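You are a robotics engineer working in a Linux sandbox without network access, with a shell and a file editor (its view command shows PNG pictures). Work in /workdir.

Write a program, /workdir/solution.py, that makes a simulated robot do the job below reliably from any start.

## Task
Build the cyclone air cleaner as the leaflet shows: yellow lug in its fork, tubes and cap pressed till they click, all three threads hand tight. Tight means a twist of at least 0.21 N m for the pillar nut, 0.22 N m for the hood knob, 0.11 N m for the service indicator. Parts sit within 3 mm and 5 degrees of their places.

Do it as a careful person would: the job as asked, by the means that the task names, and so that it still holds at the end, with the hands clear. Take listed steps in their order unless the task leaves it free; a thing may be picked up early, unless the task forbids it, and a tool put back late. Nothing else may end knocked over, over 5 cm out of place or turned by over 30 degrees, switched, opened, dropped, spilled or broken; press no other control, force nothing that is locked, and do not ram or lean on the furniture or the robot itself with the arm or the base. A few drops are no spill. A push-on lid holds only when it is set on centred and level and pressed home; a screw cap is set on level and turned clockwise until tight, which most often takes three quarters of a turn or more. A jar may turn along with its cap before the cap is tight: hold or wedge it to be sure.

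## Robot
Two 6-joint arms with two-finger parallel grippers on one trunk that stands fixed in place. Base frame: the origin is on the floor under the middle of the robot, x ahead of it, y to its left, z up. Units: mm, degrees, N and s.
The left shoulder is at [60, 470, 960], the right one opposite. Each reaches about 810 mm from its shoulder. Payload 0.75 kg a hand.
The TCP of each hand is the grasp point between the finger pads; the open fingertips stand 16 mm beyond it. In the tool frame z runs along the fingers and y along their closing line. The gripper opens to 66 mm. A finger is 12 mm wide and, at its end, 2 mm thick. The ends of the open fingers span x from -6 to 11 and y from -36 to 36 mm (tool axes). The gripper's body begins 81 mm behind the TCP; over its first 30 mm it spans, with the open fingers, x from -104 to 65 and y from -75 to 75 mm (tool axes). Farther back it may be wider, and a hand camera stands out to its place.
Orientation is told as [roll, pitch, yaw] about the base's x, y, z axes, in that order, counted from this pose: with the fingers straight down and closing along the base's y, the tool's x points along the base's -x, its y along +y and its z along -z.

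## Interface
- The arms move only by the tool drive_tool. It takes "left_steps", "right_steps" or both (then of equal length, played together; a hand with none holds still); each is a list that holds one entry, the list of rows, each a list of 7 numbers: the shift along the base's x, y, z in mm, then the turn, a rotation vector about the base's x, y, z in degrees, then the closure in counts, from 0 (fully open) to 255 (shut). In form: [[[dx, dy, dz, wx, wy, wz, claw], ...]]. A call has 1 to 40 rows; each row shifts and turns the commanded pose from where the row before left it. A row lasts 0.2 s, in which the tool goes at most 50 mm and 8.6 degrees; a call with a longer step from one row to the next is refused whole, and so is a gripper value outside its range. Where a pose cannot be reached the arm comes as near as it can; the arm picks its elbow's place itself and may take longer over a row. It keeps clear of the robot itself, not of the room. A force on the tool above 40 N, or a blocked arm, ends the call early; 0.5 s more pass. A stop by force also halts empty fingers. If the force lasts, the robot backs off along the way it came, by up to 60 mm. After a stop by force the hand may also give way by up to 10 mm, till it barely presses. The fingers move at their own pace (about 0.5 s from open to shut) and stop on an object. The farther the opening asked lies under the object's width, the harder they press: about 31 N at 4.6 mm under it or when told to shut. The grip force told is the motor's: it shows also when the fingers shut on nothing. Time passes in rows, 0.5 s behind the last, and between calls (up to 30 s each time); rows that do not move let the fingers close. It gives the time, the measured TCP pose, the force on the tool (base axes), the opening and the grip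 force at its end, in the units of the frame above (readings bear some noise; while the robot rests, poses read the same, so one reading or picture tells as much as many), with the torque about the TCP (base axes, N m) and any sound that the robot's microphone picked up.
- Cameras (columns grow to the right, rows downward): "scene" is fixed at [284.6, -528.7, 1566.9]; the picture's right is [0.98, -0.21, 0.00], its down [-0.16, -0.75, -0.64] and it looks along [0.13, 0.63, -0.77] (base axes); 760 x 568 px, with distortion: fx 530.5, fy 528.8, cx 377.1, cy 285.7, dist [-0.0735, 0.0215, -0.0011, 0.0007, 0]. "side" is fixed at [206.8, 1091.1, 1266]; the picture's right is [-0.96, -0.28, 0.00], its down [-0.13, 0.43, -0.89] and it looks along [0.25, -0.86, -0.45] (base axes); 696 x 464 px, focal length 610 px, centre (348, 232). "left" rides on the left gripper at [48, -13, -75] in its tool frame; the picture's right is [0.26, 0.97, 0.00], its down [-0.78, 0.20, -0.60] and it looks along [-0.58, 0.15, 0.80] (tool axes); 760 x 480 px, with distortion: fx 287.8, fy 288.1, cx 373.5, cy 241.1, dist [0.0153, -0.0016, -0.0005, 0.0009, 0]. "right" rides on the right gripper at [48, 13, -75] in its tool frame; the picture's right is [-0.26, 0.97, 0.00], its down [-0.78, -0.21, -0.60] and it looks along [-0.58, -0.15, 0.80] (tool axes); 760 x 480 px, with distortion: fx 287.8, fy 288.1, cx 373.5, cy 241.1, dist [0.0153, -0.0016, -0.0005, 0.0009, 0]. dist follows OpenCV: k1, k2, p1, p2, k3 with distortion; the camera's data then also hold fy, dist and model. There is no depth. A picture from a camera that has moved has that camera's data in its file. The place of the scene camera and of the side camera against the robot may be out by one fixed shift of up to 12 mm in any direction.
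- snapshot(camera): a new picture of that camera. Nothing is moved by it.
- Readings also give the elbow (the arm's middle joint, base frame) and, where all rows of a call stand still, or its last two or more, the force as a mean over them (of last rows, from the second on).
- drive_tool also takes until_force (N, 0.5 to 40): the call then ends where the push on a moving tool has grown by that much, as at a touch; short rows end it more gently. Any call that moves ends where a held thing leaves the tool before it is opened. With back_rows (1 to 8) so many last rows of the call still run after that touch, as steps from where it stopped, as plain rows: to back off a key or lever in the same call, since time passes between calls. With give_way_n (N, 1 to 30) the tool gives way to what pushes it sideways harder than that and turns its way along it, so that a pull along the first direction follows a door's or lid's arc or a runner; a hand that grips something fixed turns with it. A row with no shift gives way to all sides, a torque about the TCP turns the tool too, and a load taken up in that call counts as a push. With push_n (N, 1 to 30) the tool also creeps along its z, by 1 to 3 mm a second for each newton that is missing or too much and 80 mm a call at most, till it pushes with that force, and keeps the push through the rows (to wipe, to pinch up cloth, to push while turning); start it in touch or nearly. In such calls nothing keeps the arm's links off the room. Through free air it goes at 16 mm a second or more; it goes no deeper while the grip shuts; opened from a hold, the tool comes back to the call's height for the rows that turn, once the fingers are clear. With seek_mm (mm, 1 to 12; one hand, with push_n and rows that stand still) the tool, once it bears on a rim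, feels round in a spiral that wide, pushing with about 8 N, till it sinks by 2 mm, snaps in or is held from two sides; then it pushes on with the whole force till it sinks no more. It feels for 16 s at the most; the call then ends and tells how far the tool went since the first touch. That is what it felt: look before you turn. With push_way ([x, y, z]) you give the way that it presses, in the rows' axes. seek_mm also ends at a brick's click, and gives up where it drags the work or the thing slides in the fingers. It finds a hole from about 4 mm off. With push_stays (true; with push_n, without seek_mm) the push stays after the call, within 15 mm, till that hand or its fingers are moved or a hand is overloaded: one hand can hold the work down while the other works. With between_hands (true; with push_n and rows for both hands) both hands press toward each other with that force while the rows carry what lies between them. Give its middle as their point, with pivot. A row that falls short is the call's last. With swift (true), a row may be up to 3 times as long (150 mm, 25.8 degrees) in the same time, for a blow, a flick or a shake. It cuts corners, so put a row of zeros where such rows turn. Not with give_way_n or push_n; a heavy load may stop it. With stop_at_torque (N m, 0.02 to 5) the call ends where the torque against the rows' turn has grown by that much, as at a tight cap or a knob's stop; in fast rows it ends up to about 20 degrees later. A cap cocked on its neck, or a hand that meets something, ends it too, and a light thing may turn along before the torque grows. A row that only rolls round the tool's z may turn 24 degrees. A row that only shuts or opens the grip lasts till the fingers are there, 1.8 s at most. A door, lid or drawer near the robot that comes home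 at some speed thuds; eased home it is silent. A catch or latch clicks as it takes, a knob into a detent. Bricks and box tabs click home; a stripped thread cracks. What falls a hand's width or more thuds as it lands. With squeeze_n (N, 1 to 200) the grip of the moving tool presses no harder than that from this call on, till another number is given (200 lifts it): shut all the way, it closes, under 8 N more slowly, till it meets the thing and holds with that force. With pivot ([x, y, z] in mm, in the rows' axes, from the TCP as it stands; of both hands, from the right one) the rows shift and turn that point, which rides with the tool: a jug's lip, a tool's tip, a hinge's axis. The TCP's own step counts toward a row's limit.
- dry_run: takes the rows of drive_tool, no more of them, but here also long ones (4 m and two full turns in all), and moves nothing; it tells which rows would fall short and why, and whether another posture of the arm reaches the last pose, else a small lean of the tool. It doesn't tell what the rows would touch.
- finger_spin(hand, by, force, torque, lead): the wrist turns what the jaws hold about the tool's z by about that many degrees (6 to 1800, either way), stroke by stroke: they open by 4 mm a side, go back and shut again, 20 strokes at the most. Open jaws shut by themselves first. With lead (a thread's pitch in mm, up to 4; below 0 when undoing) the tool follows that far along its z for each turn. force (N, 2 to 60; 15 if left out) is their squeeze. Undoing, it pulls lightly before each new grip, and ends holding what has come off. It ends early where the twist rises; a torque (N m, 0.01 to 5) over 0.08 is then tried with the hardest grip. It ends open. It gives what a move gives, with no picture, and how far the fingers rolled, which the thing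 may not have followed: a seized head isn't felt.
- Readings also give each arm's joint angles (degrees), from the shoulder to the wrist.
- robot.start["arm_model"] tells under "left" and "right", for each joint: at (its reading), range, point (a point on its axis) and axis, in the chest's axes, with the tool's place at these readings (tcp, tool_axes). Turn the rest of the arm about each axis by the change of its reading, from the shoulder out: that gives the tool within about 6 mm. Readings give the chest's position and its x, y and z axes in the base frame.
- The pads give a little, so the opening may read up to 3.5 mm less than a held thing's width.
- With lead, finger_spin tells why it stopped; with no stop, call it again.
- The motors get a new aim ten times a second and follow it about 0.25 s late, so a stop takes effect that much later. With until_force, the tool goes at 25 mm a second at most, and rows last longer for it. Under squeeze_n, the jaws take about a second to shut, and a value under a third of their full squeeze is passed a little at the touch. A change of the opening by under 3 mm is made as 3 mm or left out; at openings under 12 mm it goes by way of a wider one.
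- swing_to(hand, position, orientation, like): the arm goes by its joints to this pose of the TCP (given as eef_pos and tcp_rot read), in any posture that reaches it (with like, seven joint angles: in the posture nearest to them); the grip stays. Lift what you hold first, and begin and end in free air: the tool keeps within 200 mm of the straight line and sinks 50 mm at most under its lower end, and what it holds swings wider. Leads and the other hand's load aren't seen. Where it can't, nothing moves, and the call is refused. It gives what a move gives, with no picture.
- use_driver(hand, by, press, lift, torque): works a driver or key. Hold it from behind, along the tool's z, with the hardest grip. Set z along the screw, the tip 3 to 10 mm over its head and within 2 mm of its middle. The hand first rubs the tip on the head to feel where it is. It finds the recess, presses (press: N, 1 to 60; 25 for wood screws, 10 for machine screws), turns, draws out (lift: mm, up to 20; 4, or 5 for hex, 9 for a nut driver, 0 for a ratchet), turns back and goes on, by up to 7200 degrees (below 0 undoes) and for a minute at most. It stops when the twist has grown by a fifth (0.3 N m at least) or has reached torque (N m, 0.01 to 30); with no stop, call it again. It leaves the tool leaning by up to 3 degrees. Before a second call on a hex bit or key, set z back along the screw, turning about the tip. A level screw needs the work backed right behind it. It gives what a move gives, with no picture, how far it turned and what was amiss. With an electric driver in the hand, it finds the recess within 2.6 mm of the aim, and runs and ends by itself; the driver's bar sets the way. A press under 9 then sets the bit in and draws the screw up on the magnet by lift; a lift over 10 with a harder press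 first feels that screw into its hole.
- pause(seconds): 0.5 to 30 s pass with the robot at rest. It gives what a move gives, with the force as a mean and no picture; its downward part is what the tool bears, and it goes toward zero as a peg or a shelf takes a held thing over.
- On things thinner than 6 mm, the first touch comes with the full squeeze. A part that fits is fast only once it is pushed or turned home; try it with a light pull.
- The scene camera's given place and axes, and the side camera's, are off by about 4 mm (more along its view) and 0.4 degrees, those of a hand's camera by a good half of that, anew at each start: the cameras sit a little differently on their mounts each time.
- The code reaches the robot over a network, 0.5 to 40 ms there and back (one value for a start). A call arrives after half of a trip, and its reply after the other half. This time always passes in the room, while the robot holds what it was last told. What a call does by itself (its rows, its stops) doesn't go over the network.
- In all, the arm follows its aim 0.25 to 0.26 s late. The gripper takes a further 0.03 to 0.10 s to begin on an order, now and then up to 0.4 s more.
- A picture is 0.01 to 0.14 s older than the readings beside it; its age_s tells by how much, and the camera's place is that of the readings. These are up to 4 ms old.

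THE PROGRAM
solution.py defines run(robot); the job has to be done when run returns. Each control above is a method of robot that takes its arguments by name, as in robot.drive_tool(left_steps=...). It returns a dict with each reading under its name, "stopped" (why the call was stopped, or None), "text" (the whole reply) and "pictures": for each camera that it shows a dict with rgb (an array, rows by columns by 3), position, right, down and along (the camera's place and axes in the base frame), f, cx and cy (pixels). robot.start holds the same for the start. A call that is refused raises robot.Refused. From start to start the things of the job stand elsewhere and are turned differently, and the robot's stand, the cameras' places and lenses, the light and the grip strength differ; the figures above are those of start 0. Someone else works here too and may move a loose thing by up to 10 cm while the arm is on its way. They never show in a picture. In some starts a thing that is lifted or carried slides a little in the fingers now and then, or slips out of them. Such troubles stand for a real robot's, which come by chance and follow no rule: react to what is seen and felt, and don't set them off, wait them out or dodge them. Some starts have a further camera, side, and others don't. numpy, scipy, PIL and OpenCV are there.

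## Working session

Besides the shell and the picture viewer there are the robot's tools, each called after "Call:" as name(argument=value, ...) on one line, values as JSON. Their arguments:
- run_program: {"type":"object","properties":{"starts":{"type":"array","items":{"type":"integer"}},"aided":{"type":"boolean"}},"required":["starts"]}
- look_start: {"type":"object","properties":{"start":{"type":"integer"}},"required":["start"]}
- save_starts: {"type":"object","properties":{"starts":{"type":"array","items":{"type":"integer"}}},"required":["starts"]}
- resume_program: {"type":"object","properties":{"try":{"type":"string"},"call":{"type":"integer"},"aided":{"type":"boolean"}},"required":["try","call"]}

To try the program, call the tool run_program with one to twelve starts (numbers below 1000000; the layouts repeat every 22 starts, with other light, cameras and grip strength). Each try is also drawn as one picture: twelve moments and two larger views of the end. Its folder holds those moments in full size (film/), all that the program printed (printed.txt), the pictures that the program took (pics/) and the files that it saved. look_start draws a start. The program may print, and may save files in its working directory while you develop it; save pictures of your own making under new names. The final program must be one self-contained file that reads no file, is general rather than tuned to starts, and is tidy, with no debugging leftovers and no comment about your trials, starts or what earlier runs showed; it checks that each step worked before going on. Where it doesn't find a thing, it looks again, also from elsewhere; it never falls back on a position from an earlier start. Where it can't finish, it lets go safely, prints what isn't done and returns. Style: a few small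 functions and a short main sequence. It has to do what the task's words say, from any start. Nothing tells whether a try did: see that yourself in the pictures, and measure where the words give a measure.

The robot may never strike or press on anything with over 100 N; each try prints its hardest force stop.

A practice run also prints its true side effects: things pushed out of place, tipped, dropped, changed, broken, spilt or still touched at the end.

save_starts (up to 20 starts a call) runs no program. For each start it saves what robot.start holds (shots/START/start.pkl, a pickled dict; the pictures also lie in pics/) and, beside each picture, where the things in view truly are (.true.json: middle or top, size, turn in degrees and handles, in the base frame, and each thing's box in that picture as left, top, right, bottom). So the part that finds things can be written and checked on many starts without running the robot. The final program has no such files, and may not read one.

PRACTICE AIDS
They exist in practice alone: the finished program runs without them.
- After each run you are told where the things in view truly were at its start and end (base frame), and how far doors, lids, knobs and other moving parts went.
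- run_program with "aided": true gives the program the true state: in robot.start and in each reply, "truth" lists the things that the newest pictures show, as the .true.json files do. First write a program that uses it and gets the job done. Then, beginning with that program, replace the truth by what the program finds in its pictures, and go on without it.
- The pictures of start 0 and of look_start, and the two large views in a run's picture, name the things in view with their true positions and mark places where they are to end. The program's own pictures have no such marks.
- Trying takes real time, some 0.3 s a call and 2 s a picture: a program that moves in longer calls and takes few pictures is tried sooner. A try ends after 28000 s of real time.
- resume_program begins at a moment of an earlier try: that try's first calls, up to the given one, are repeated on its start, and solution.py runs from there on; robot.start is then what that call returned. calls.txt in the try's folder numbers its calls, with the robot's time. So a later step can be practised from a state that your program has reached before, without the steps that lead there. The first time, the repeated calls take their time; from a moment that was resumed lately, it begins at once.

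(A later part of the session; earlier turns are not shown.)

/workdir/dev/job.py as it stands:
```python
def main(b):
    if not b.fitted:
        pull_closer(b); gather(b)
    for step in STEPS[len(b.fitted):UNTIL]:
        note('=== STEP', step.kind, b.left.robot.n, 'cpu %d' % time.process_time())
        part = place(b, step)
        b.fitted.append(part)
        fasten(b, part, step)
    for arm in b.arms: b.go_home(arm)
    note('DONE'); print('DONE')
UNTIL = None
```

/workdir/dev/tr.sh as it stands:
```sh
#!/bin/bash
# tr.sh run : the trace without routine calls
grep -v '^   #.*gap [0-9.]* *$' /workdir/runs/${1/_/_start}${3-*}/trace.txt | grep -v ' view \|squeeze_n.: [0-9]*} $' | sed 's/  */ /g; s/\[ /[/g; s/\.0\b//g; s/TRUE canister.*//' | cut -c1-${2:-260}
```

Call:
run_program(starts=[0,1,2,8], aided=true)

```text
start 0: the program ran to its end; ended at 1819 s after 1581 calls; force stops 0; side effects: none; picture: runs/035_start0/film.png
truly, at the start (base frame, mm): cleaner canister middle [602.0, 262.0, 794.0], turned 57.0 degrees; safety element middle [514.0, 507.0, 769.0], turned -169.0 degrees; main element middle [487.0, 630.0, 782.0], turned 91.0 degrees; sealing washer middle [394.0, -118.0, 765.0], turned -81.0 degrees; cyclone head middle [647.0, 532.0, 786.0], turned -97.0 degrees; rain hood middle [607.0, -1.0, 758.0], turned -87.0 degrees; pillar nut middle [621.0, -179.0, 751.0], turned -130.0 degrees; hood knob middle [505.0, -251.0, 751.0], turned 6.0 degrees; service indicator middle [330.0, -194.0, 754.0], turned 91.0 degrees; transit cap middle [397.0, -257.0, 747.0], turned 86.0 degrees; swirl tube middle [346.0, 214.0, 752.0], turned -68.0 degrees; swirl tube middle [409.0, 343.0, 752.0], turned -57.0 degrees; swirl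 tube middle [366.0, 115.0, 752.0], turned 45.0 degrees; swirl tube middle [346.0, 328.0, 752.0], turned -101.0 degrees; swirl tube middle [422.0, 236.0, 753.0], turned 178.0 degrees; swirl tube middle [394.0, 286.0, 753.0], turned 44.0 degrees
truly, at the end (base frame, mm): cleaner canister middle [510.0, 286.0, 794.0], turned 46.0 degrees; safety element middle [509.0, 288.0, 777.0], turned 153.0 degrees; main element middle [509.0, 288.0, 790.0], turned 44.0 degrees; sealing washer middle [509.0, 288.0, 834.0], turned 63.0 degrees; cyclone head middle [511.0, 282.0, 864.0], turned 28.0 degrees; rain hood middle [607.0, -1.0, 758.0], turned -87.0 degrees; pillar nut middle [508.0, 288.0, 890.0], turned 111.0 degrees; hood knob middle [505.0, -251.0, 751.0], turned 6.0 degrees; service indicator middle [430.0, 207.0, 799.0], turned -123.0 degrees; transit cap middle [585.0, 367.0, 798.0], turned 134.0 degrees; swirl tube middle [346.0, 214.0, 752.0], turned -68.0 degrees; swirl tube middle [378.0, 573.0, 752.0], turned -170.0 degrees; swirl tube middle [366.0, 115.0, 752.0], turned 45.0 degrees; swirl tube middle [340.0, 331.0, 752.0], turned -103.0 degrees; swirl tube middle [380.0, 672.0, 752.0], turned 130.0 degrees; swirl tube middle [381.0, 305.0, 752.0], turned 69.0 degrees
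Trying again: the tube does not go in.
Trying again: the tube does not go in.
Trying again: the tube does not go in.
Trying again: the tube does not go in.
Trying again: the tube does not go in.
Traceback (most recent call last):
  File "solution.py", line 1773, in run
    try: main(b)
         ~~~~^^^
  File "solution.py", line 1782, in main
    part = place(b, step)
  File "solution.py", line 1663, in place
    raise Trouble(f"the {step.kind} does not stay in its place")
<run_path>.Trouble: the tube does not stay in its place

start 1: the program ran to its end; ended at 1606 s after 1313 calls; force stops 0; side effects: none; picture: runs/035_start1/film.png
truly, at the start (base frame, mm): cleaner canister middle [533.0, 202.0, 794.0], turned -91.0 degrees; safety element middle [373.0, 519.0, 769.0], turned -161.0 degrees; main element middle [372.0, 235.0, 782.0], turned 96.0 degrees; sealing washer middle [423.0, -190.0, 760.0], turned -67.0 degrees; cyclone head middle [639.0, 549.0, 786.0], turned -129.0 degrees; rain hood middle [615.0, -65.0, 758.0], turned -90.0 degrees; pillar nut middle [419.0, 118.0, 752.0], turned -92.0 degrees; hood knob middle [522.0, -271.0, 751.0], turned 170.0 degrees; service indicator middle [319.0, 38.0, 754.0], turned 4.0 degrees; transit cap middle [641.0, -218.0, 747.0], turned -35.0 degrees; swirl tube middle [322.0, -82.0, 752.0], turned -177.0 degrees; swirl tube middle [501.0, -37.0, 753.0], turned 158.0 degrees; swirl tube middle [320.0, -10.0, 752.0], turned -135.0 degrees; swirl tube middle [645.0, 92.0, 753.0], turned -59.0 degrees; swirl tube middle [432.0, -297.0, 753.0], turned 130.0 degrees; swirl tube middle [333.0, -274.0, 753.0], turned 75.0 degrees
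truly, at the end (base frame, mm): cleaner canister middle [484.0, 350.0, 794.0], turned -128.0 degrees; safety element middle [487.0, 348.0, 777.0], turned 121.0 degrees; main element middle [487.0, 347.0, 790.0], turned 87.0 degrees; sealing washer middle [487.0, 347.0, 834.0], turned -162.0 degrees; cyclone head middle [483.0, 351.0, 864.0], turned -128.0 degrees; rain hood middle [487.0, 347.0, 914.0], turned -118.0 degrees; pillar nut middle [486.0, 348.0, 890.0], turned 137.0 degrees; hood knob middle [486.0, 348.0, 943.0], turned -69.0 degrees; service indicator middle [556.0, 436.0, 799.0], turned 46.0 degrees; transit cap middle [418.0, 261.0, 798.0], turned -65.0 degrees; swirl tube middle [505.0, 304.0, 877.0], turned 45.0 degrees; swirl tube middle [534.0, 341.0, 877.0], turned 55.0 degrees; swirl tube middle [458.0, 311.0, 877.0], turned -136.0 degrees; swirl tube middle [516.0, 385.0, 877.0], turned 84.0 degrees; swirl tube middle [441.0, 355.0, 877.0], turned 170.0 degrees; swirl tube middle [470.0, 392.0, 877.0], turned 172.0 degrees
DONE

start 2: the program ran to its end; ended at 1916 s after 1688 calls; force stops 0; side effects: none; picture: runs/035_start2/film.png
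truly, at the start (base frame, mm): cleaner canister middle [577.0, 213.0, 794.0], turned 169.0 degrees; safety element middle [336.0, 285.0, 769.0], turned 165.0 degrees; main element middle [412.0, 495.0, 782.0], turned -103.0 degrees; sealing washer middle [383.0, -150.0, 768.0], turned -90.0 degrees; cyclone head middle [614.0, 479.0, 786.0], turned -64.0 degrees; rain hood middle [615.0, -65.0, 758.0], turned -90.0 degrees; pillar nut middle [331.0, -132.0, 750.0], turned -142.0 degrees; hood knob middle [505.0, -313.0, 758.0], turned -3.0 degrees; service indicator middle [382.0, -38.0, 773.0], turned -66.0 degrees; transit cap middle [535.0, -337.0, 747.0], turned -175.0 degrees; swirl tube middle [479.0, 63.0, 752.0], turned 59.0 degrees; swirl tube middle [326.0, -21.0, 752.0], turned 44.0 degrees; swirl tube middle [617.0, -187.0, 752.0], turned -119.0 degrees; swirl tube middle [591.0, 76.0, 752.0], turned -2.0 degrees; swirl tube middle [312.0, -245.0, 752.0], turned 138.0 degrees; swirl tube middle [382.0, 144.0, 753.0], turned 107.0 degrees
truly, at the end (base frame, mm): cleaner canister middle [442.0, 295.0, 794.0], turned 174.0 degrees; safety element middle [442.0, 292.0, 777.0], turned 167.0 degrees; main element middle [443.0, 292.0, 790.0], turned -140.0 degrees; sealing washer middle [442.0, 292.0, 834.0], turned 104.0 degrees; cyclone head middle [440.0, 297.0, 864.0], turned -172.0 degrees; rain hood middle [615.0, -65.0, 758.0], turned -90.0 degrees; pillar nut middle [442.0, 292.0, 890.0], turned -86.0 degrees; hood knob middle [512.0, -317.0, 751.0], turned -8.0 degrees; service indicator middle [554.0, 280.0, 799.0], turned -19.0 degrees; transit cap middle [333.0, 304.0, 798.0], turned -43.0 degrees; swirl tube middle [479.0, 63.0, 752.0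], turned 59.0 degrees; swirl tube middle [326.0, -21.0, 752.0], turned 44.0 degrees; swirl tube middle [617.0, -187.0, 752.0], turned -119.0 degrees; swirl tube middle [591.0, 76.0, 752.0], turned -2.0 degrees; swirl tube middle [312.0, -245.0, 752.0], turned 138.0 degrees; swirl tube middle [679.0, 411.0, 752.0], turned 50.0 degrees
Trying again: the tube does not go in.
Trying again: the tube does not go in.
Trying again: the tube does not go in.
Trying again: the tube does not go in.
Trying again: the tube does not go in.
Traceback (most recent call last):
  File "solution.py", line 1773, in run
    try: main(b)
         ~~~~^^^
  File "solution.py", line 1782, in main
    part = place(b, step)
  File "solution.py", line 1663, in place
    raise Trouble(f"the {step.kind} does not stay in its place")
<run_path>.Trouble: the tube does not stay in its place

start 8: the program ran to its end; ended at 864 s after 636 calls; force stops 0; side effects: none; picture: runs/035_start8/film.png
truly, at the start (base frame, mm): cleaner canister middle [579.0, 225.0, 794.0], turned -74.0 degrees; safety element middle [367.0, 458.0, 769.0], turned 131.0 degrees; main element middle [401.0, 588.0, 782.0], turned 51.0 degrees; sealing washer middle [412.0, -207.0, 760.0], turned -85.0 degrees; cyclone head middle [610.0, 512.0, 786.0], turned -17.0 degrees; rain hood middle [615.0, -65.0, 758.0], turned -90.0 degrees; pillar nut middle [313.0, -2.0, 751.0], turned -166.0 degrees; hood knob middle [606.0, -238.0, 751.0], turned -150.0 degrees; service indicator middle [335.0, -66.0, 754.0], turned 4.0 degrees; transit cap middle [512.0, -315.0, 747.0], turned 106.0 degrees; swirl tube middle [506.0, -16.0, 752.0], turned 16.0 degrees; swirl tube middle [332.0, -119.0, 752.0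], turned 173.0 degrees; swirl tube middle [421.0, 78.0, 752.0], turned 35.0 degrees; swirl tube middle [363.0, 159.0, 752.0], turned -131.0 degrees; swirl tube middle [496.0, -131.0, 753.0], turned 165.0 degrees; swirl tube middle [322.0, -214.0, 753.0], turned 94.0 degrees
truly, at the end (base frame, mm): cleaner canister middle [506.0, 253.0, 794.0], turned -75.0 degrees; safety element middle [508.0, 254.0, 777.0], turned 112.0 degrees; main element middle [510.0, 254.0, 790.0], turned -2.0 degrees; sealing washer middle [508.0, 253.0, 834.0], turned 38.0 degrees; cyclone head middle [610.0, 512.0, 786.0], turned -17.0 degrees; rain hood middle [615.0, -65.0, 758.0], turned -90.0 degrees; pillar nut middle [313.0, -2.0, 751.0], turned -166.0 degrees; hood knob middle [606.0, -238.0, 751.0], turned -150.0 degrees; service indicator middle [480.0, 363.0, 799.0], turned 73.0 degrees; transit cap middle [536.0, 147.0, 798.0], turned 146.0 degrees; swirl tube middle [506.0, -16.0, 752.0], turned 16.0 degrees; swirl tube middle [332.0, -120.0, 752.0], turned 172.0 degrees; swirl tube middle [421.0, 78.0, 752.0], turned 35.0 degrees; swirl tube middle [363.0, 159.0, 752.0], turned -131.0 degrees; swirl tube middle [496.0, -131.0, 753.0], turned 165.0 degrees; swirl tube middle [322.0, -214.0, 753.0], turned 94.0 degrees
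Traceback (most recent call last):
  File "solution.py", line 1773, in run
    try: main(b)
         ~~~~^^^
  File "solution.py", line 1782, in main
    part = place(b, step)
  File "solution.py", line 1650, in place
    move = fetch(bench, step)
  File "solution.py", line 1397, in fetch
    raise Trouble(f"the {step.kind} can't be picked up")
<run_path>.Trouble: the nut can't be picked up
```

```bash
cd /workdir/dev; cat /tmp/find.txt | cut -c1-170; ./tr.sh 035_1 170 | tail -n +19 | head -150
```

```text
0 153s lev 737.7 rms 0.9  rac 73 can 56 hea 59 mai 56 hoo 69 saf 49 cap 61 nut 49 ind 56 was 66 kno 65 tub 43 17 lug 6.6
1 267s lev 738.8 rms 1.1  rac 60 can 54 hea 61 mai 50 hoo 72 saf 53 cap 71 nut 40 ind 41 was 72 kno 57 tub 35 ERR297 17 lug 6.4
2 89s lev 740.3 rms 0.8  rac 65 can 59 hea 58 mai 56 hoo 70 saf 50 cap 50 nut 42 ind 56 was 65 kno 54 tub 39 17 lug 7.7
3 86s lev 738.1 rms 1.2  rac 67 can 57 hea 52 mai 59 hoo 67 saf 54 cap 71 nut 40 ind 50 was 58 kno 50 tub 36 ERR400 17 lug 1.3
4 78s lev 740.4 rms 1.3  rac 71 can 60 hea 59 mai 50 hoo 70 saf 49 cap 63 nut 34 ind 55 was 68 kno 53 tub 44 17 lug 3.0
5 92s lev 740.9 rms 1.5  rac 60 can 51 hea 50 mai 48 hoo 70 saf 51 cap 73 nut 39 ind 49 was 60 kno 58 tub 32 17 lug 5.0
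6 103s lev 741.3 rms 1.4  rac 56 can 57 hea 59 mai 58 hoo 69 saf 52 cap 51 nut 37 ind 51 was 58 kno 54 tub 39 17 lug 3.0
search tube
7 117s lev 742.5 rms 1.8  rac 60 can 54 hea 50 mai 52 hoo 71 saf 45 cap 71 nut 49 ind 50 ERR3 was 67 kno 54 tub 17 ERR140 17 lug 2.4
8 95s lev 743.0 rms 1.0  rac 72 can 51 hea 54 mai 50 hoo 70 saf 48 cap 58 nut 41 ind 48 was 76 kno 64 tub 38 17 lug 4.7
9 96s lev 740.3 rms 1.1  rac 62 can 53 hea 56 mai 45 hoo 68 saf 46 cap 58 nut 39 ind 48 was 60 kno 54 tub 34 17 lug 4.4
10 87s lev 741.4 rms 1.2  rac 68 can 55 hea 56 mai 51 hoo 67 saf 46 cap 68 nut 43 ind 52 was 72 kno 61 tub 34 17 lug 4.5
search nut
11 183s lev 741.4 rms 1.5  rac 66 can 53 hea 60 mai 54 hoo 71 saf 49 cap 64 nut 20 ERR417 ind 61 was 60 kno 52 tub 40 17 lug 3.2
12 242s lev 739.0 rms 1.0  rac 73 can 61 hea 55 mai 55 hoo 69 saf 58 cap 61 nut 34 ind 57 was 67 kno 57 tub 39 17 lug 4.9
13 83s lev 741.5 rms 1.4  rac 73 can 56 hea 58 mai 50 hoo 77 saf 51 cap 63 nut 38 ind 60 was 67 kno 47 tub 40 17 lug 5.6
14 86s lev 740.6 rms 1.1  rac 59 can 53 hea 53 mai 57 hoo 72 saf 52 cap 60 nut 50 ind 55 was 48 kno 73 tub 39 17 lug 0.5
15 84s lev 738.3 rms 1.2  rac 76 can 61 hea 60 mai 55 hoo 76 saf 48 cap 56 nut 44 ind 58 was 75 kno 71 tub 44 17 lug 2.1
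16 87s lev 736.0 rms 1.3  rac 62 can 58 hea 57 mai 53 hoo 71 saf 49 cap 68 nut 47 ind 60 was 72 kno 62 tub 47 17 lug 5.6
17 101s lev 740.3 rms 1.3  rac 67 can 59 hea 62 mai 55 hoo 68 saf 45 cap 37 nut 45 ind 61 was 62 kno 59 tub 43 17 lug 3.7
18 117s lev 738.0 rms 1.1  rac 75 can 60 hea 58 mai 45 hoo 78 saf 44 cap 64 nut 43 ind 64 was 71 kno 68 tub 42 17 lug 6.4
19 88s lev 740.2 rms 1.1  rac 75 can 51 hea 55 mai 54 hoo 77 saf 45 cap 63 nut 45 ind 64 was 67 kno 66 tub 43 17 lug 4.6
20 94s lev 743.5 rms 1.5  rac 64 can 53 hea 53 mai 51 hoo 74 saf 42 cap 62 nut 36 ind 48 was 60 kno 46 tub 36 17 lug 3.7
21 85s lev 739.6 rms 1.4  rac 72 can 47 hea 55 mai 50 hoo 71 saf 48 cap 67 nut 43 ind 54 was 72 kno 66 tub 34 ERR3 17 lug 1.5
tube [320.3 -12.7 753.1] tilt 90.8 yaw 134.6 q 0.36
PULL cost 4.9 [-26. 147.7] sway 0 ['nut']
PARK nut [417.4 116.7 750.5] tilt 96 yaw 150 q 0.38 left cost 11.2 lean 90 skew 0 ends 0 [462.8 547.7 753.9] tilt 97
 hover q 0.31 [-0. -0.5 -0.4] TRUE nut [419, 118, 752] yaw -92 tilt 95
 gap 29.4 grasp off [-0.1 -0.5 0.1 0. 0.2 -0.1]
in hand q 0.38 0.45 [-0.1 0.3 0.4 0. -0.6 0. ] [0.2 0.3 0.2 0. -1.8 -0.1] nut [474.8 600.5 789.9] tilt 95.1 yaw -34.8 q 0.45 TRUE nut [476, 603, 790] yaw 114 tilt 94
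 down [0.2 0.3 3.7 0.1 0.2 0.2] [-5.6 -0.5 12.4]
 follow canister q 0.54 [-0.3 -0. 0. ]
 follow canister q 0.47 [-0.7 7.5 -0.5]
=== STEP cap 101 cpu 99
FETCH cap [641.8 -219.9 747.1] tilt 0.9 yaw -0 q 0.72 cost inf lean 0
PARK cap [641.8 -219.9 747.1] tilt 0.9 yaw -0 q 0.72 right cost 4.5 lean 30 skew 0 ends 0 [400. 108. 739.3] tilt 0
 hover q 0.72 [-0.8 0.5 -2.3] TRUE cap [641, -218, 747] yaw -35 tilt 0
 gap 47.4 grasp off [2.3 -0.2 -0.1 -0.3 0.4 0.3]
in hand q 0.58 0.60 [-1.6 -0.1 0.1 -0. -0.5 0. ] [-1.8 -0.1 0.5 -0. -1. 0. ] cap [401.7 113.6 796.4] tilt 1.7 yaw 20.3 q 0.58 TRUE cap [403, 117, 799] yaw -14 tilt 1
 down [0.9 1.6 0.4 0.1 -0.1 -0. ] [-3.3 -5. 0.2]
FETCH cap [400.8 109.6 747.1] tilt 0.1 yaw 20 q 0.72 cost 0.4 lean 0
 hover q 0.60 [1.4 1.4 -2. ] TRUE cap [403, 113, 747] yaw -17 tilt 0
 gap 47.4 grasp off [-1.1 -0.3 -0.9 -0. -0.1 -0.1]
in hand q 0.43 0.54 [0.4 0.4 -0.6 -0. -0.1 0. ] [0.5 0.3 -0.8 0.1 -3.2 0. ] cap [504.7 222.3 848. ] tilt 4 yaw 8.5 q 0.54 TRUE cap [505, 224, 850] yaw -28 tilt 4
 follow canister q 0.51 [0.4 0. -0.2]
 lowered [0.5 -0. -0.3 -0.1 -0.1 -0. ] wanted -4 [-1.2 1. 8.4] 47.4
 #143 200s drive l 6 [-2. 1.1 -5.1] p [504.9 219.4 806.1] F [-0. 0. 15.] Mz -0.01 gap 47.4 {'heard': 'snap'}
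 pressed 32 [-0.2 0.1 14.9] -1.1 snap
 follow canister q 0.57 [-0.7 -0.3 0.1]
SEATED? cap [501.3 222.1 795.4] tilt 0.1 yaw -91.9 q 0.67 [0.1 0.3 -1.8 0.1 -0. -0. ] TRUE cap [502, 224, 798] yaw -29 tilt 0
=== STEP indicator 153 cpu 100
FETCH indicator [316.9 35.2 753.1] tilt 88.8 yaw 174.8 q 0.42 cost inf lean 0
PARK indicator [316.9 35.2 753.1] tilt 88.8 yaw 174.8 q 0.42 left cost 8.9 lean 90 skew 0 ends 0 [478.1 135.2 753.3] tilt 90
 hover q 0.56 [-0.7 1. 1.2] TRUE indicator [319, 38, 754] yaw 4 tilt 90
 gap 24.3 grasp off [0. 0.9 -0.2 -0.2 0.3 0.1]
in hand q 0.51 0.50 [-0.1 0.2 -0.1 -0. 0.4 -0.1] [0. 0.2 -0.2 -0. 0.6 -0.1] indicator [463.3 118.8 798. ] tilt 89.8 yaw 131.5 q 0.51 TRUE indicator [466, 123, 798] yaw -5
 down [0. -0.6 1.1 -0.2 -0.2 0.1] [-0.3 1. 6.6]
FETCH indicator [460. 119.4 754.4] tilt 90 yaw 129.8 q 0.42 cost 2.7 lean 45
 hover q 0.55 [-0.4 -3.8 0.1] TRUE indicator [465, 121, 754] yaw -50 tilt 90
 gap 26.4 grasp off [-1.1 -0.6 -0.3 0.2 -0.1 -0.3]
in hand q 0.38 0.38 [0.6 -0.1 0.3 0.1 -0. 0.1] [0.4 -0.2 0.7 0.1 -0. 0.1] indicator [510.7 444.7 846.6] tilt 0.9 yaw -92.2 q 0.38 TRUE indicator [512, 445, 842] yaw 79 ti
 follow canister q 0.45 [0.6 0.1 0. ]
 lowered [-0.3 1.1 3.5 -0.3 0.3 0.3] wanted 0 [-7.8 0.8 9.5] 26.4
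in hand q 0.37 0.38 [-0.1 -0. 0.2 -0. -0. -0. ] [-0.4 0. 0.5 -0. -0.1 -0. ] indicator [509.6 446.5 812.5] tilt 0.2 yaw -91.6 q 0.37 TRUE indicator [511, 447, 807] yaw 80 
 lowered [0.6 1. 3.2 -0.2 0.1 0.4] wanted -2 [-9.4 2.1 14.6] 26.4
 follow canister q 0.55 [-0.3 -0.6 0.1]
SEATED? indicator [508.7 444.4 803. ] tilt 0.2 yaw -91.8 q 0.49 [-0. 0.2 0. 0.1 -0.1 0. ] TRUE indicator [510, 447, 802] yaw 83 tilt 0
 follow indicator q 0.46 [1.4 -0.4 0. ]
 stroke 1 6 6 2 1 3 8 2 9 3 2 2 3 [0.3 -0.7 9. ] 25.2 TRUE indicator [510, 447, 802] yaw 83 tilt 0
 follow indicator q 0.44 [0.3 0.3 -0. ]
 stroke 2 1 1 1 1 2 4 5 5 1 6 5 2 [-0.9 1.2 7.2] 24.6 TRUE indicator [510, 447, 801] yaw 131 tilt 0
 follow indicator q 0.47 [0.7 -0.1 0. ]
 stroke 2 6 4 2 1 1 2 5 2 3 4 0 1 [-0.1 0.3 7.6] 24.6 TRUE indicator [511, 447, 800] yaw 180 tilt 0
 follow indicator q 0.46 [1. 0. 0.]
 stroke 5 3 0 0 4 19 44 47 [-1.1 -0.1 4.3] 24.9 TRUE indicator [512, 447, 799] yaw -132 tilt 0
=== STEP safety element 281 cpu 104
FETCH safety element [371.7 516.9 768.3] tilt 0 yaw -0.4 q 0.54 cost 0.3 lean 0
 hover q 0.01 [-1.6 -7.3 -0. ] TRUE safety element [408, 567, 769] yaw -161 tilt 0
SEARCH ['safety element [406.6 566.1 768.6] tilt 0.7 yaw 0 q 0.56'] TRUE safety element [408, 567, 769] yaw -161 tilt 0
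FETCH safety element [406.6 566.1 768.6] tilt 0.7 yaw 0 q 0.56 cost 0.2 lean 0
 hover q 0.52 [-0.4 -0.2 0. ] TRUE safety element [408, 567, 769] yaw -161 tilt 0
 gap 51 grasp off [0.7 0.3 0.2 -0.1 0.4 -0.1]
in hand q 0.59 0.60 [-0.1 0.3 -0.1 0. -0. -0. ] [-0. 0.4 -0.2 -0. -0. 0. ] safety element [510.4 330.7 917.5] tilt 0.9 yaw -42 q 0.59 TRUE safety element [511, 332, 918] 
 follow canister q 0.44 [-0.1 1.7 -1.8]
 lowered [1.2 -0.1 0.4 -0.1 -0.2 -0.2] wanted -4 [-5.5 2.2 15.2] 51
 follow canister q 0.45 [0.1 -0.3 -0.2]
SEATED? safety element [509.1 333.3 775.5] tilt 0.3 yaw -93.9 q 0.50 [0.6 0.2 -0.4 0. -0.3 -0. ] TRUE safety element [510, 335, 777] yaw 156 tilt 0
=== STEP main element 349 cpu 107
FETCH main element [371. 232.9 781.3] tilt 0 yaw -0.1 q 0.50 cost 0.2 lean 0
 hover q 0.62 [-0.4 0.2 0.2] TRUE main element [372, 235, 782] yaw 96 tilt 0
 gap 33.3 grasp off [0.4 -0.5 -0.1 0.1 -0.1 -0. ]
in hand q 0.57 0.57 [-0.5 0.3 0.1 0. -0.1 0. ] [-0.6 0.4 0.2 -0. -0.2 -0. ] main element [510.6 333.2 929.6] tilt 0.9 yaw 26.1 q 0.57 TRUE main element [512, 335, 930] ya
 follow canister q 0.42 [-0. -0. 0.3]
 lowered [1.4 0.1 0.5 -0. -0.1 -0. ] wanted -4 [-3. 1.8 13.9] 33.3
 follow canister q 0.50 [0.1 0.2 0.1]
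SEATED? main element [509.8 333.1 789. ] tilt 0.1 yaw -93.7 q 0.65 [1. -0.3 0.1 -0.1 -0.1 0. ] TRUE main element [511, 335, 790] yaw 122 tilt 0
=== STEP washer 402 cpu 108
FETCH washer [422.6 -192.2 760.1] tilt 1.2 yaw -0 q 0.71 cost inf lean 0
PARK washer [422.6 -192.2 760.1] tilt 1.2 yaw -0 q 0.71 right cost 9.4 lean 20 skew 0 ends 0 [328. 96. 739.3] tilt 0
 hover q 0.78 [-0.5 -1.3 -1.6] TRUE washer [423, -190, 760] yaw -67 tilt 0
 gap 28.8 grasp off [-0. 3.9 0.8 -0.1 -0.1 -0.7]
in hand q 0.50 0.57 [-0.3 -0.1 0.2 -0. 0. -0. ] [-1.3 -0.3 1.9 -0. -3.3 -0. ] washer [331.1 98.4 786.7] tilt 2.2 yaw -110.3 q 0.57 TRUE washer [333, 102, 792] yaw -170 ti
 down [0.4 0.2 0.4 0. -0.1 -0.1] [1.2 0.2 0.7]
FETCH washer [328.3 96.2 742.2] tilt 0.1 yaw -110.1 q 0.71 cost 1.7 lean 0
 hover q 0.76 [0.1 2.4 -0.4] TRUE washer [330, 100, 742] yaw -170 tilt 0
 gap 27 grasp off [-1.1 5.3 -1. -0.2 -0.2 -0.5]
in hand q 0.42 0.52 [-0.7 0. 0.1 0. -0.1 0. ] [-1.8 0.5 2.1 0. -4. -0. ] washer [513. 333.3 886.8] tilt 5 yaw -73.8 q 0.52 TRUE washer [513, 335, 889] yaw -131 tilt 1
 follow canister q 0.53 [-0.2 0. 0.1]
 lowered [1.5 0.2 -2.6 -0. -0.4 0. ] wanted -6 [-0.6 0.4 14.6] 27.6
 follow canister q 0.47 [-0.2 0. 0.2]
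SEATED? washer [509. 333.6 834.3] tilt 0 yaw -93.4 q 0.65 [0.6 0.2 0.5 -0. 0. -0. ] TRUE washer [510, 335, 834] yaw -127 tilt 0
=== STEP nut 457 cpu 110
FETCH nut [472. 600.3 751.1] tilt 96.9 yaw -44.6 q 0.38 cost inf lean 0
PARK nut [472. 600.3 751.1] tilt 96.9 yaw -44.6 q 0.38 left cost 6 lean 38 skew 0 ends 0 [352. 204. 739.3] tilt 0
 hover q 0.45 [-0.4 2.4 -0.3] TRUE nut [472, 603, 751] yaw 125 tilt 97
 gap 29.1 grasp off [0.8 -0.8 -0.3 -0. -0.1 -0. ]
in hand q 0.24 0.23 [-0.9 0. -0.3 -0.2 -0.7 -0.2] [-1. 0.1 -0.4 -0.2 -0.9 -0.2] nut [354.3 201.9 834.5] tilt 1.7 yaw 89.9 q 0.24 TRUE nut [355, 205, 834] yaw -88 tilt 2
 down [-0.1 0.3 1. -0. 0.1 0.1] [-3.7 3.1 4.2]
FETCH nut [352. 204.3 793.8] tilt 0.1 yaw 90.1 q 0.38 cost 0.4 lean 0
 hover q 0.39 [-1.1 1.2 -0.6] TRUE nut [353, 207, 793] yaw -88 tilt 0
 gap 29.1 grasp off [0.6 -0. -0.1 0.1 0. 0.2]
in hand q 0.43 0.43 [-0.6 0.2 0.1 -0.2 -0.9 -0. ] [-0.6 0.1 -0.3 -0.3 -1.6 -0. ] nut [509.7 332.7 940.1] tilt 1.3 yaw -163.5 q 0.43 TRUE nut [511, 337, 940] yaw 18 tilt 1
 follow canister q 0.60 [-0. -0.9 -0.3]
 lowered [-0.3 -1.3 0.4 0.2 -0.1 -0.3] wanted -2 [-1.5 0.7 7.2] 28.8
 catch 0.3 [-1.1 -0.3 -8.6]
 follow canister q 0.51 [0.3 1. 0.2]
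SEATED? nut [509.2 333.7 896.7] tilt 0.3 yaw -93.5 q 0.36 [0.2 0.2 -1.1 -0.1 0.2 -0. ] TRUE nut [510, 335, 897] yaw 137 tilt 0
 follow nut q 0.43 [0.6 -1.2 -0. ]
 stroke 4 6 1 2 5 4 6 4 2 3 7 6 2 [-3.1 0.2 6.2] 28.8 TRUE nut [510, 335, 897] yaw 137 tilt 0
 follow nut q 0.36 [-0.3 0.4 0. ]
 stroke 3 9 2 4 7 2 1 2 4 6 1 6 -2 [-0.4 0.5 4.2] 28.8 TRUE nut [510, 335, 896] yaw -174 tilt 0
 follow nut q 0.37 [-0.3 -0.3 -0. ]
 stroke 2 6 4 4 1 5 1 1 3 6 4 6 2 [1.9 -0.7 3.4] 28.8 TRUE nut [510, 335, 895] yaw -124 tilt 0
 follow nut q 0.43 [-0.1 0.1 0. ]
 stroke 6 7 3 -1 5 1 0 2 4 8 4 3 5 [-0.1 0.9 4.5] 28.8 TRUE nut [510, 335, 894] yaw -75 tilt 0
 follow nut q 0.35 [-0. 0. -0.]
 stroke 7 7 6 7 4 5 3 7 3 5 6 8 3 [-0.6 0.6 0.6] 28.8 TRUE nut [510, 335, 893] yaw -26 tilt 0
 follow nut q 0.32 [-2.7 1. 0. ]
 stroke 2 2 4 -1 -2 3 5 3 7 3 4 4 5 [-0.8 -0.7 8. ] 29.1 TRUE nut [507, 336, 892] yaw 22 tilt 0
 follow nut q 0.43 [0. 0.1 -0. ]
 stroke 2 1 1 12 7 6 0 5 7 5 11 18 15 [3.3 -1.2 7.8] 28.8 TRUE nut [507, 336, 891] yaw 72 tilt 0
 follow nut q 0.35 [0.2 0.2 0. ]
 stroke 36 37 43 [-2.8 0.3 5.9] 28.8 TRUE nut [507, 336, 890] yaw 171 tilt 0
 follow nut q 0.29 [-0.4 -0.3 -0. ]
 stroke 33 35 42 [0.7 -0.9 0.3] 28.8 TRUE nut [507, 336, 890] yaw 171 tilt 0
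 follow nut q 0.29 [-0.4 0.4 -0. ]
 stroke 33 31 41 [-0.5 -0.4 1.9] 28.8 TRUE nut [507, 336, 890] yaw 171 tilt 0
=== STEP head 682 cpu 114
FETCH head [641.3 544.8 785.3] tilt 0 yaw -129 q 0.61 cost 0.3 lean 10
 hover q 0.64 [-0.5 -0.1 0.3] TRUE head [639, 549, 786] yaw -129 tilt 0
 gap 23.7 grasp off [3.2 -0.9 -1.9 0.2 0.4 0.1]
in hand q 0.24 0.49 [1.5 0.5 0.5 -0.1 0.1 0.2] [-1.3 0.3 4. 0.1 -0.4 0.1] head [508.8 334.6 1011.3] tilt 0.4 yaw -93.5 q 0.49 TRUE head [505, 337, 1012] yaw -96 tilt 0
 follow canister q 0.00 [0. 0. 0.]
 lowered [-0.4 0.1 78.6 0.1 -0.1 -0.1] wanted 76 [-4.1 1.3 8.7] 23.7
in hand q 0.52 0.53 [0.2 0.1 -0.1 -0. 0.1 0. ] [0.2 0.1 -0.1 0. 0.2 0.2] head [504.8 334.2 947.8] tilt 0.3 yaw -93.6 q 0.52 TRUE head [501, 337, 949] yaw -96 tilt 0
 lowered [-1. 1.3 -0.1 0.2 0.3 -0.2] wanted -3 [-7.9 1.8 12. ] 23.7
 follow canister q 0.45 [-1.9 1.2 -0.4]
SEATED? head [504.3 335. 862.4] tilt 0.1 yaw -93.4 q 0.65 [0.8 -0.1 -0.9 0.1 -0.1 0.5] TRUE head [501, 337, 864] yaw -93 tilt 0
=== STEP tube 748 cpu 115
FETCH tube [320.3 -12.7 753.1] tilt 90.8 yaw 134.6 q 0.36 cost 7.8 lean 90
 hover q 0.56 [-1.3 0.9 -1.1] TRUE tube [320, -10, 752] yaw -135 tilt 90
 gap 23.7 grasp off [-0.1 0.3 -0.7 -0. -0. -0.1]
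in hand q 0.48 0.31 [0.1 0.3 0.1 0. -0.3 0.1] [-3. 0.4 5.4 -0. -3.3 -0. ] tube [501.1 287.9 927.2] tilt 1 yaw 56.6 q 0.48 TRUE tube [502, 291, 929] yaw -101 tilt 1
 follow head q 0.28 [-0.1 -2.3 1.5]
 lowered [0.5 -0.9 -0.3 0.4 -0.5 -0.2] wanted -6 [-3.6 1.7 9.8] 23.7
 #773 945s drive l 6 [-1. 1. -5.9] p [498.9 270.3 893.9] F [-3. 1. 23.] Mz 0.03 gap 23.7 {'heard': 'snap'}
 pressed 38 [-3.2 1.4 23.4] -1.1 snap
 follow canister q 0.43 [-0.1 -1. -0.3]
SEATED? tube [501.8 288.7 875.7] tilt 0.1 yaw -93.7 q 0.55 [0.5 0.6 -0.6 -0.1 0. -0. ] TRUE tube [503, 291, 877] yaw -101 tilt 0
=== STEP tube 786 cpu 117
FETCH tube [320.7 -83.9 754.6] tilt 94.6 yaw 97.7 q 0.41 cost inf lean 0
PARK tube [320.7 -83.9 754.6] tilt 94.6 yaw 97.7 q 0.41 left cost 8.5 lean 105 skew 0 ends 0 [596. 541.3 752.8] tilt 90
 hover q 0.58 [1.1 0.1 -2.5] TRUE tube [322, -82, 752] yaw -177 tilt 90
 gap 24.6 grasp off [2.4 -0.6 1.9 0.3 0.4 0.1]
```

```bash
cd /workdir/dev; ./tr.sh 035_1 190 | sed -n '/STEP knob/,$p' | tail -n +8; for s in 0 2; do echo; ./tr.sh 035_$s 200 | sed -n '/STEP head/,/STEP tube/p'; done; ./tr.sh 035_8 170 | sed -n '/STEP nut/,$p' | head -12
```

```text
FETCH knob [327.7 96.2 748.6] tilt 0.1 yaw -0 q 0.58 cost 0.4 lean 0
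 hover q 0.64 [0.1 2. 0.9] TRUE knob [329, 100, 751] yaw 170 tilt 0
 gap 34.8 grasp off [-0.5 -0.3 -0.4 -0. -0.1 0. ]
in hand q 0.36 0.38 [-0.2 0.4 -0.1 0.1 -0. -0. ] [-0.1 0.5 -0.3 0.1 0.1 -0. ] knob [504.9 335.8 981.7] tilt 0.6 yaw 116.1 q 0.36 TRUE knob [506, 338, 983] yaw -74 tilt 0
 follow canister q 0.00 [0. 0. 0.]
 lowered [0.2 -0.6 0.2 -0.2 -0.3 0. ] wanted -4 [-1.8 -0.9 12.7] 34.8
 catch 0.2 [-0.2 -1. -7.6]
 follow canister q 0.41 [-0.3 -1. 0.2]
SEATED? knob [504.2 335. 947.8] tilt 0.1 yaw -93.8 q 0.63 [0.7 0.7 -0.9 -0. 0.1 -0. ] TRUE knob [505, 337, 949] yaw 45 tilt 0
 follow knob q 0.56 [-0.1 -1. 0. ]
 stroke 2 6 2 4 7 3 5 5 4 7 7 4 3 [-1. -0.4 0.1] 34.8 TRUE knob [505, 337, 949] yaw 45 tilt 0
 follow knob q 0.58 [-1.3 0.8 -0. ]
 stroke 8 4 5 5 5 8 2 5 5 8 6 5 4 [-2.6 0.1 -1. ] 34.8 TRUE knob [504, 337, 948] yaw 94 tilt 0
 follow knob q 0.50 [-2.2 1.6 0. ]
 stroke 8 7 6 6 3 4 6 5 8 6 4 8 5 [-1.4 0.7 0.7] 34.5 TRUE knob [501, 339, 947] yaw 143 tilt 0
 follow knob q 0.50 [-2.2 1.4 0. ]
 stroke 5 10 2 5 8 7 5 1 2 1 3 5 6 [1.7 0.3 -0.2] 33.9 TRUE knob [499, 340, 946] yaw -167 tilt 0
 follow knob q 0.54 [-2.5 1.2 -0. ]
 stroke 6 8 5 10 6 5 2 5 7 7 6 4 6 [-2.5 0.7 -0.1] 33.9 TRUE knob [497, 342, 945] yaw -116 tilt 0
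 follow knob q 0.52 [-2.7 1.6 0. ]
 stroke 6 6 5 7 5 4 5 7 2 9 8 6 45 [-0.5 -0.8 0.5] 33.9 TRUE knob [494, 343, 944] yaw -68 tilt 0
 follow knob q 0.53 [-2.2 1.6 0. ]
 stroke 76 8 67 62 [-4.1 1. -2.8] 33.9 TRUE knob [492, 345, 943] yaw -16 tilt 0
DONE

=== STEP head 784 cpu 113
FETCH head [651.3 534.4 783.5] tilt 0 yaw -96.5 q 0.60 cost 1.1 lean 10
 hover q 0.46 [-0.3 0.2 0.3] TRUE head [647, 532, 786] yaw -97 tilt 0
 gap 25.4 grasp off [-0.8 0.1 -1.5 -0.1 -0.1 -0.2]
#798 swing_to REFUSED it found no way there; nothing moved
refused [-9.4 49.5 43.4 9.2 78.6 122.6] [25.8 25.4 30.5 -9.6 115.8 -58.9]
in hand q 0.51 0.53 [0.3 0.5 0.9 0. -0. 0. ] [0.3 0.5 1.1 0. 0. 0.1] head [508.9 288. 1025.6] tilt 0.9 yaw 51.5 q 0.51 TRUE head [511, 282, 1028] yaw 49 tilt 1
 follow canister q 0.00 [0. 0. 0.]
 lowered [-1.4 5.1 6.6 0.6 0.5 1.1] wanted 4 [-7.5 3.9 13. ] 24.5
in hand q 0.44 0.48 [-3.4 0.1 -0.8 0. -2.9 -0. ] [-3.6 0.1 -1. 0. -3.2 -0. ] head [507.7 291.3 870.6] tilt 2.1 yaw 52.4 q 0.44 TRUE head [509, 285, 873] yaw 35 tilt 2
 lowered [-0.8 5. 6.4 0.7 0.2 0.2] wanted 5 [-13.1 8.1 6.9] 23.6
in hand q 0.42 0.48 [-3.3 0.4 -1. -0.3 -2.9 -0.1] [-3.6 0.5 -1.2 -0.4 -3.2 -0.1] head [509.4 290.9 875. ] tilt 2.2 yaw 54.3 q 0.48 TRUE head [511, 285, 878] yaw 37 tilt 2
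 lowered [-0.4 3.2 6.6 0.5 0. 0.4] wanted 4 [-7.6 6.6 7.9] 23.6
in hand q 0.43 0.47 [-3.2 0.2 -1. -0.2 -2.8 -0.1] [-3.4 0.3 -1.2 -0.2 -3. -0.1] head [510.9 289.5 873.5] tilt 2 yaw 49.5 q 0.43 TRUE head [512, 283, 877] yaw 32 tilt 2
 lowered [2.8 2.8 6.3 0.1 -0.5 -0.2] wanted 1 [0.1 3.5 18. ] 23.6
in hand q 0.42 0.45 [-2.5 -0.1 -1. 0. -2.2 0. ] [-2.7 -0.1 -1.2 0. -2.6 0.1] head [510.5 289.6 874.7] tilt 2.2 yaw 56.5 q 0.42 TRUE head [512, 283, 878] yaw 39 tilt 3
 lowered [0.3 0.8 -0.6 0.3 -0. -0.5] wanted -4 [0.6 1.5 9.5] 23.6
 follow canister q 0.41 [-1.8 2.9 -4.5]
SEATED? head [509. 289.4 861.8] tilt 0.4 yaw 53.7 q 0.50 [1.1 -1.2 0.3 -0. 0.4 6.7] TRUE head [510, 283, 864] yaw 28 tilt 0
=== STEP tube 901 cpu 116

=== STEP head 922 cpu 120
FETCH head [628.9 477.9 786.4] tilt 0 yaw -64.2 q 0.59 cost 0.4 lean 10
 hover q 0.64 [-0.5 0.7 0.3] TRUE head [614, 479, 786] yaw -64 tilt 0
 gap 24.3 grasp off [-2.4 -2. -2.4 0.3 -0.2 -0.1]
in hand q 0.50 0.51 [0.7 0.1 0.3 0.3 -0. -0. ] [0.8 0.1 0.4 0.3 0. -0. ] head [452.9 289.6 1017.6] tilt 0.8 yaw 175.3 q 0.50 TRUE head [444, 297, 1018] yaw 176 tilt 1
 follow canister q 0.00 [0. 0. 0.]
 lowered [0.3 1.1 6.2 0.2 -0.1 0.2] wanted 4 [-3. 2.6 14.5] 23.6
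in hand q 0.43 0.47 [1.7 0.9 -0.3 -0.5 1.7 0.1] [2. 0.9 -0.2 -0.6 2.1 0.1] head [450.8 290.6 875.4] tilt 2.2 yaw 175.2 q 0.43 TRUE head [441, 298, 876] yaw -177 tilt 2
 lowered [0.7 0.8 6.3 0.1 -0.2 0.1] wanted 4 [-5.2 3.8 14. ] 23.8
in hand q 0.43 0.45 [2. 0.5 -0.6 -0.4 1.7 0.1] [2.3 0.5 -0.5 -0.4 2.1 0.2] head [450.9 290.5 875.4] tilt 2 yaw 177.4 q 0.43 TRUE head [440, 298, 876] yaw -175 tilt 2
 lowered [-0.7 0.9 6.5 0.1 0. 0.1] wanted 4 [-5.2 4. 15.8] 23.8
in hand q 0.45 0.48 [1.9 0.1 -0.5 -0.1 1.7 0. ] [2.3 0.1 -0.5 -0.2 2.1 0.1] head [450.5 290.3 875.1] tilt 1.9 yaw 172.4 q 0.45 TRUE head [441, 298, 876] yaw -180 tilt 2
 lowered [1.5 0.7 -0.6 -0.2 -0.1 0.2] wanted -4 [-3.3 3.7 15.2] 23.8
 follow canister q 0.46 [0.9 0.4 -1.7]
SEATED? head [450.4 289.6 863.8] tilt 0.1 yaw 173.7 q 0.44 [-1.5 0.1 -0.5 0.1 -0.1 0.5] TRUE head [440, 297, 864] yaw -172 tilt 0
=== STEP tube 1008 cpu 122
=== STEP nut 467 cpu 111
FETCH nut [309.2 -6.8 753.6] tilt 97.7 yaw 77.2 q 0.40 cost inf lean 0
PARK nut [309.2 -6.8 753.6] tilt 97.7 yaw 77.2 q 0.40 left cost 10.8 lean 90 skew 0 ends 0 [314.1 630.2 757.1] tilt 97
 hover q 0.21 [0.7 0.9 0.1] TRUE nut [313, -2, 751] yaw -166 tilt 97
SEARCH ['nut [310. -6.6 754.5] tilt 98.7 yaw 97.4 q 0.34'] TRUE nut [313, -2, 751] yaw -166 tilt 97
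FETCH nut [310. -6.6 754.5] tilt 98.7 yaw 97.4 q 0.34 cost inf lean 0
PARK nut [310. -6.6 754.5] tilt 98.7 yaw 97.4 q 0.34 left cost 11 lean 90 skew 0 ends 0 [314.1 630.2 757.1] tilt 97
 hover q 0.24 [-1.6 1.4 -0.1] TRUE nut [313, -2, 751] yaw -166 tilt 97
SEARCH ['nut [309.8 -6.6 754.3] tilt 98.5 yaw 77.8 q 0.36'] TRUE nut [313, -2, 751] yaw -166 tilt 97
FETCH nut [309.8 -6.6 754.3] tilt 98.5 yaw 77.8 q 0.36 cost inf lean 0
PARK nut [309.8 -6.6 754.3] tilt 98.5 yaw 77.8 q 0.36 left cost 11 lean 90 skew 0 ends 0 [314.1 630.2 757.1] tilt 97
 hover q 0.20 [1.1 0.8 -0.3] TRUE nut [313, -2, 751] yaw -166 tilt 97
```

```bash
cd /workdir/dev; export OMP_NUM_THREADS=1 OPENBLAS_NUM_THREADS=1; for s in 0 2 8; do ./tr.sh 035_$s 230 | sed -n '/STEP indi/,/SEATED/p' | tail -n +2| sed 's/in hand q \([0-9. ]*\)\[.*\] indicator \[/in hand \1[/'; done;  sed -n '/STEP indi/,/SEATED/p' ../runs/035_start1/trace.txt | grep " view " | tr -d '\n'
```

```text
FETCH indicator [331.3 -193.6 751.1] tilt 89.4 yaw -88.5 q 0.58 cost inf lean 0
PARK indicator [331.3 -193.6 751.1] tilt 89.4 yaw -88.5 q 0.58 right cost 8.9 lean 90 skew 0 ends 0 [439.7 -41.8 769.5] tilt 90
 hover q 0.53 [-0.5 0.1 2.3] TRUE indicator [330, -194, 754] yaw 91 tilt 90
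 gap 25.1 grasp off [0.8 1.2 0.4 -0.2 0.2 -0.1]
in hand 0.47 0.49 [420.1 -39.7 815.9] tilt 90.4 yaw 65.4 q 0.47 TRUE indicator [421, -42, 817] yaw -122 tilt 91
 down [0.7 1. 2. 0.3 -0.1 0.1] [-4.1 -5.8 6.4]
FETCH indicator [416.8 -40.8 771.4] tilt 90.1 yaw 71.9 q 0.58 cost 2.5 lean 52
 hover q 0.61 [-1.5 -2.8 0.7] TRUE indicator [418, -46, 772] yaw -92 tilt 91
 gap 25.4 grasp off [0.1 1. -0.6 -0.2 -0. 0.2]
#201 swing_to REFUSED it found no way there; nothing moved
refused [66.4 51.7 53.3 -39.3 61.4 83.1] [51.6 49.7 54.3 -41.7 105.6 -55.1]
in hand 0.49 0.50 [457.5 190.2 847.7] tilt 0.8 yaw 73.6 q 0.49 TRUE indicator [457, 190, 845] yaw -118 tilt 1
 follow canister q 0.51 [0.6 -0.3 -0.2]
 lowered [-0.5 1.1 9.6 0.5 -0. 0. ] wanted 8 [-1.4 -1.4 7.7] 25.4
in hand 0.50 0.51 [455.8 193.2 816.9] tilt 0.5 yaw 73.5 q 0.50 TRUE indicator [455, 192, 815] yaw -118 tilt 0
 lowered [-0.8 -0.8 2.4 0.4 0.2 -0.5] wanted -4 [-5.6 1.9 10.4] 25.4
 follow canister q 0.59 [-0.2 0.9 -0.1]
SEATED? indicator [455.3 193.1 801.5] tilt 0 yaw 53.2 q 0.55 [-0.3 -0.4 0.4 0. 0. -0. ] TRUE indicator [454, 191, 802] yaw -116 tilt 0
FETCH indicator [390.5 -40.2 775.8] tilt 2.1 yaw 0 q 0.54 cost 0.4 lean 20
 hover q 0.65 [-0.3 1.1 0.8] TRUE indicator [382, -38, 773] yaw -66 tilt 0
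 gap 25.1 grasp off [0.1 0.3 -0.6 0. -0. -0.1]
in hand 0.42 0.44 [579.5 267.9 834.4] tilt 0.3 yaw 43.6 q 0.42 TRUE indicator [572, 270, 831] yaw -19 tilt 1
 follow canister q 0.41 [0.7 0.3 0.1]
 lowered [1.2 -0. 0.7 0. -0.3 -0. ] wanted -4 [-7.7 3.1 13.9] 24.9
 follow canister q 0.52 [2.6 -0.1 -0.2]
SEATED? indicator [580.8 266.1 803.7] tilt 0.1 yaw 173.5 q 0.55 [-0.1 0.1 -0.2 -0.1 -0.1 -0. ] TRUE indicator [571, 269, 802] yaw -19 tilt 0
FETCH indicator [331. -68.9 756.1] tilt 90.2 yaw -53.7 q 0.49 cost inf lean 0
PARK indicator [331. -68.9 756.1] tilt 90.2 yaw -53.7 q 0.49 left cost 16.2 lean 90 skew 0 ends 1 [536.1 600.8 756.6] tilt 90
 hover q 0.50 [-0.9 1.2 0.7] TRUE indicator [335, -66, 754] yaw 4 tilt 90
 gap 45.8 grasp off [0. -1.9 1.5 -0.3 0.2 -0.1]
in hand 0.51 0.55 [534.6 626.7 800.5] tilt 90.1 yaw -169.6 q 0.51 TRUE indicator [531, 632, 795] yaw 10 tilt 89
 down [-0.3 0.4 3. -0.2 -0. -0.2] [-3.8 -1.1 9.7]
FETCH indicator [531.8 624.4 759.5] tilt 90.2 yaw -169.6 q 0.49 cost 2.2 lean 38
 hover q 0.40 [-0.5 2.6 -0.7] TRUE indicator [527, 630, 754] yaw 12 tilt 90
 gap 25 grasp off [0.5 -1.2 -0.1 0.2 -0. 0.1]
in hand 0.46 0.45 [487.4 354. 851.4] tilt 0.9 yaw -116.9 q 0.46 TRUE indicator [486, 359, 844] yaw 71 tilt 0
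 follow canister q 0.39 [-0.7 0.5 -0.3]
 lowered [-0. 1.3 2.4 -0.2 0. 0. ] wanted 0 [-0.4 1.7 8. ] 25.1
 follow canister q 0.45 [-0.1 0.3 -0.4]
SEATED? indicator [485.2 357.4 806.8] tilt 0.1 yaw -77.3 q 0.48 [-1. 0.4 0.6 -0.1 -0.1 -0. ] TRUE indicator [484, 363, 802] yaw 72 tilt 0
   #156 view 31   #165 view 32   #175 view 33   #186 view 34   #193 view 35   #203 view 36   #206 view 37
```

```bash
cd /workdir/dev; export OMP_NUM_THREADS=1 OPENBLAS_NUM_THREADS=1; python rv.py 035_1 31:ind 32:ind 33:ind 35:ind:45 35:ind-:45 36:ind
```

```text
(no output)
```

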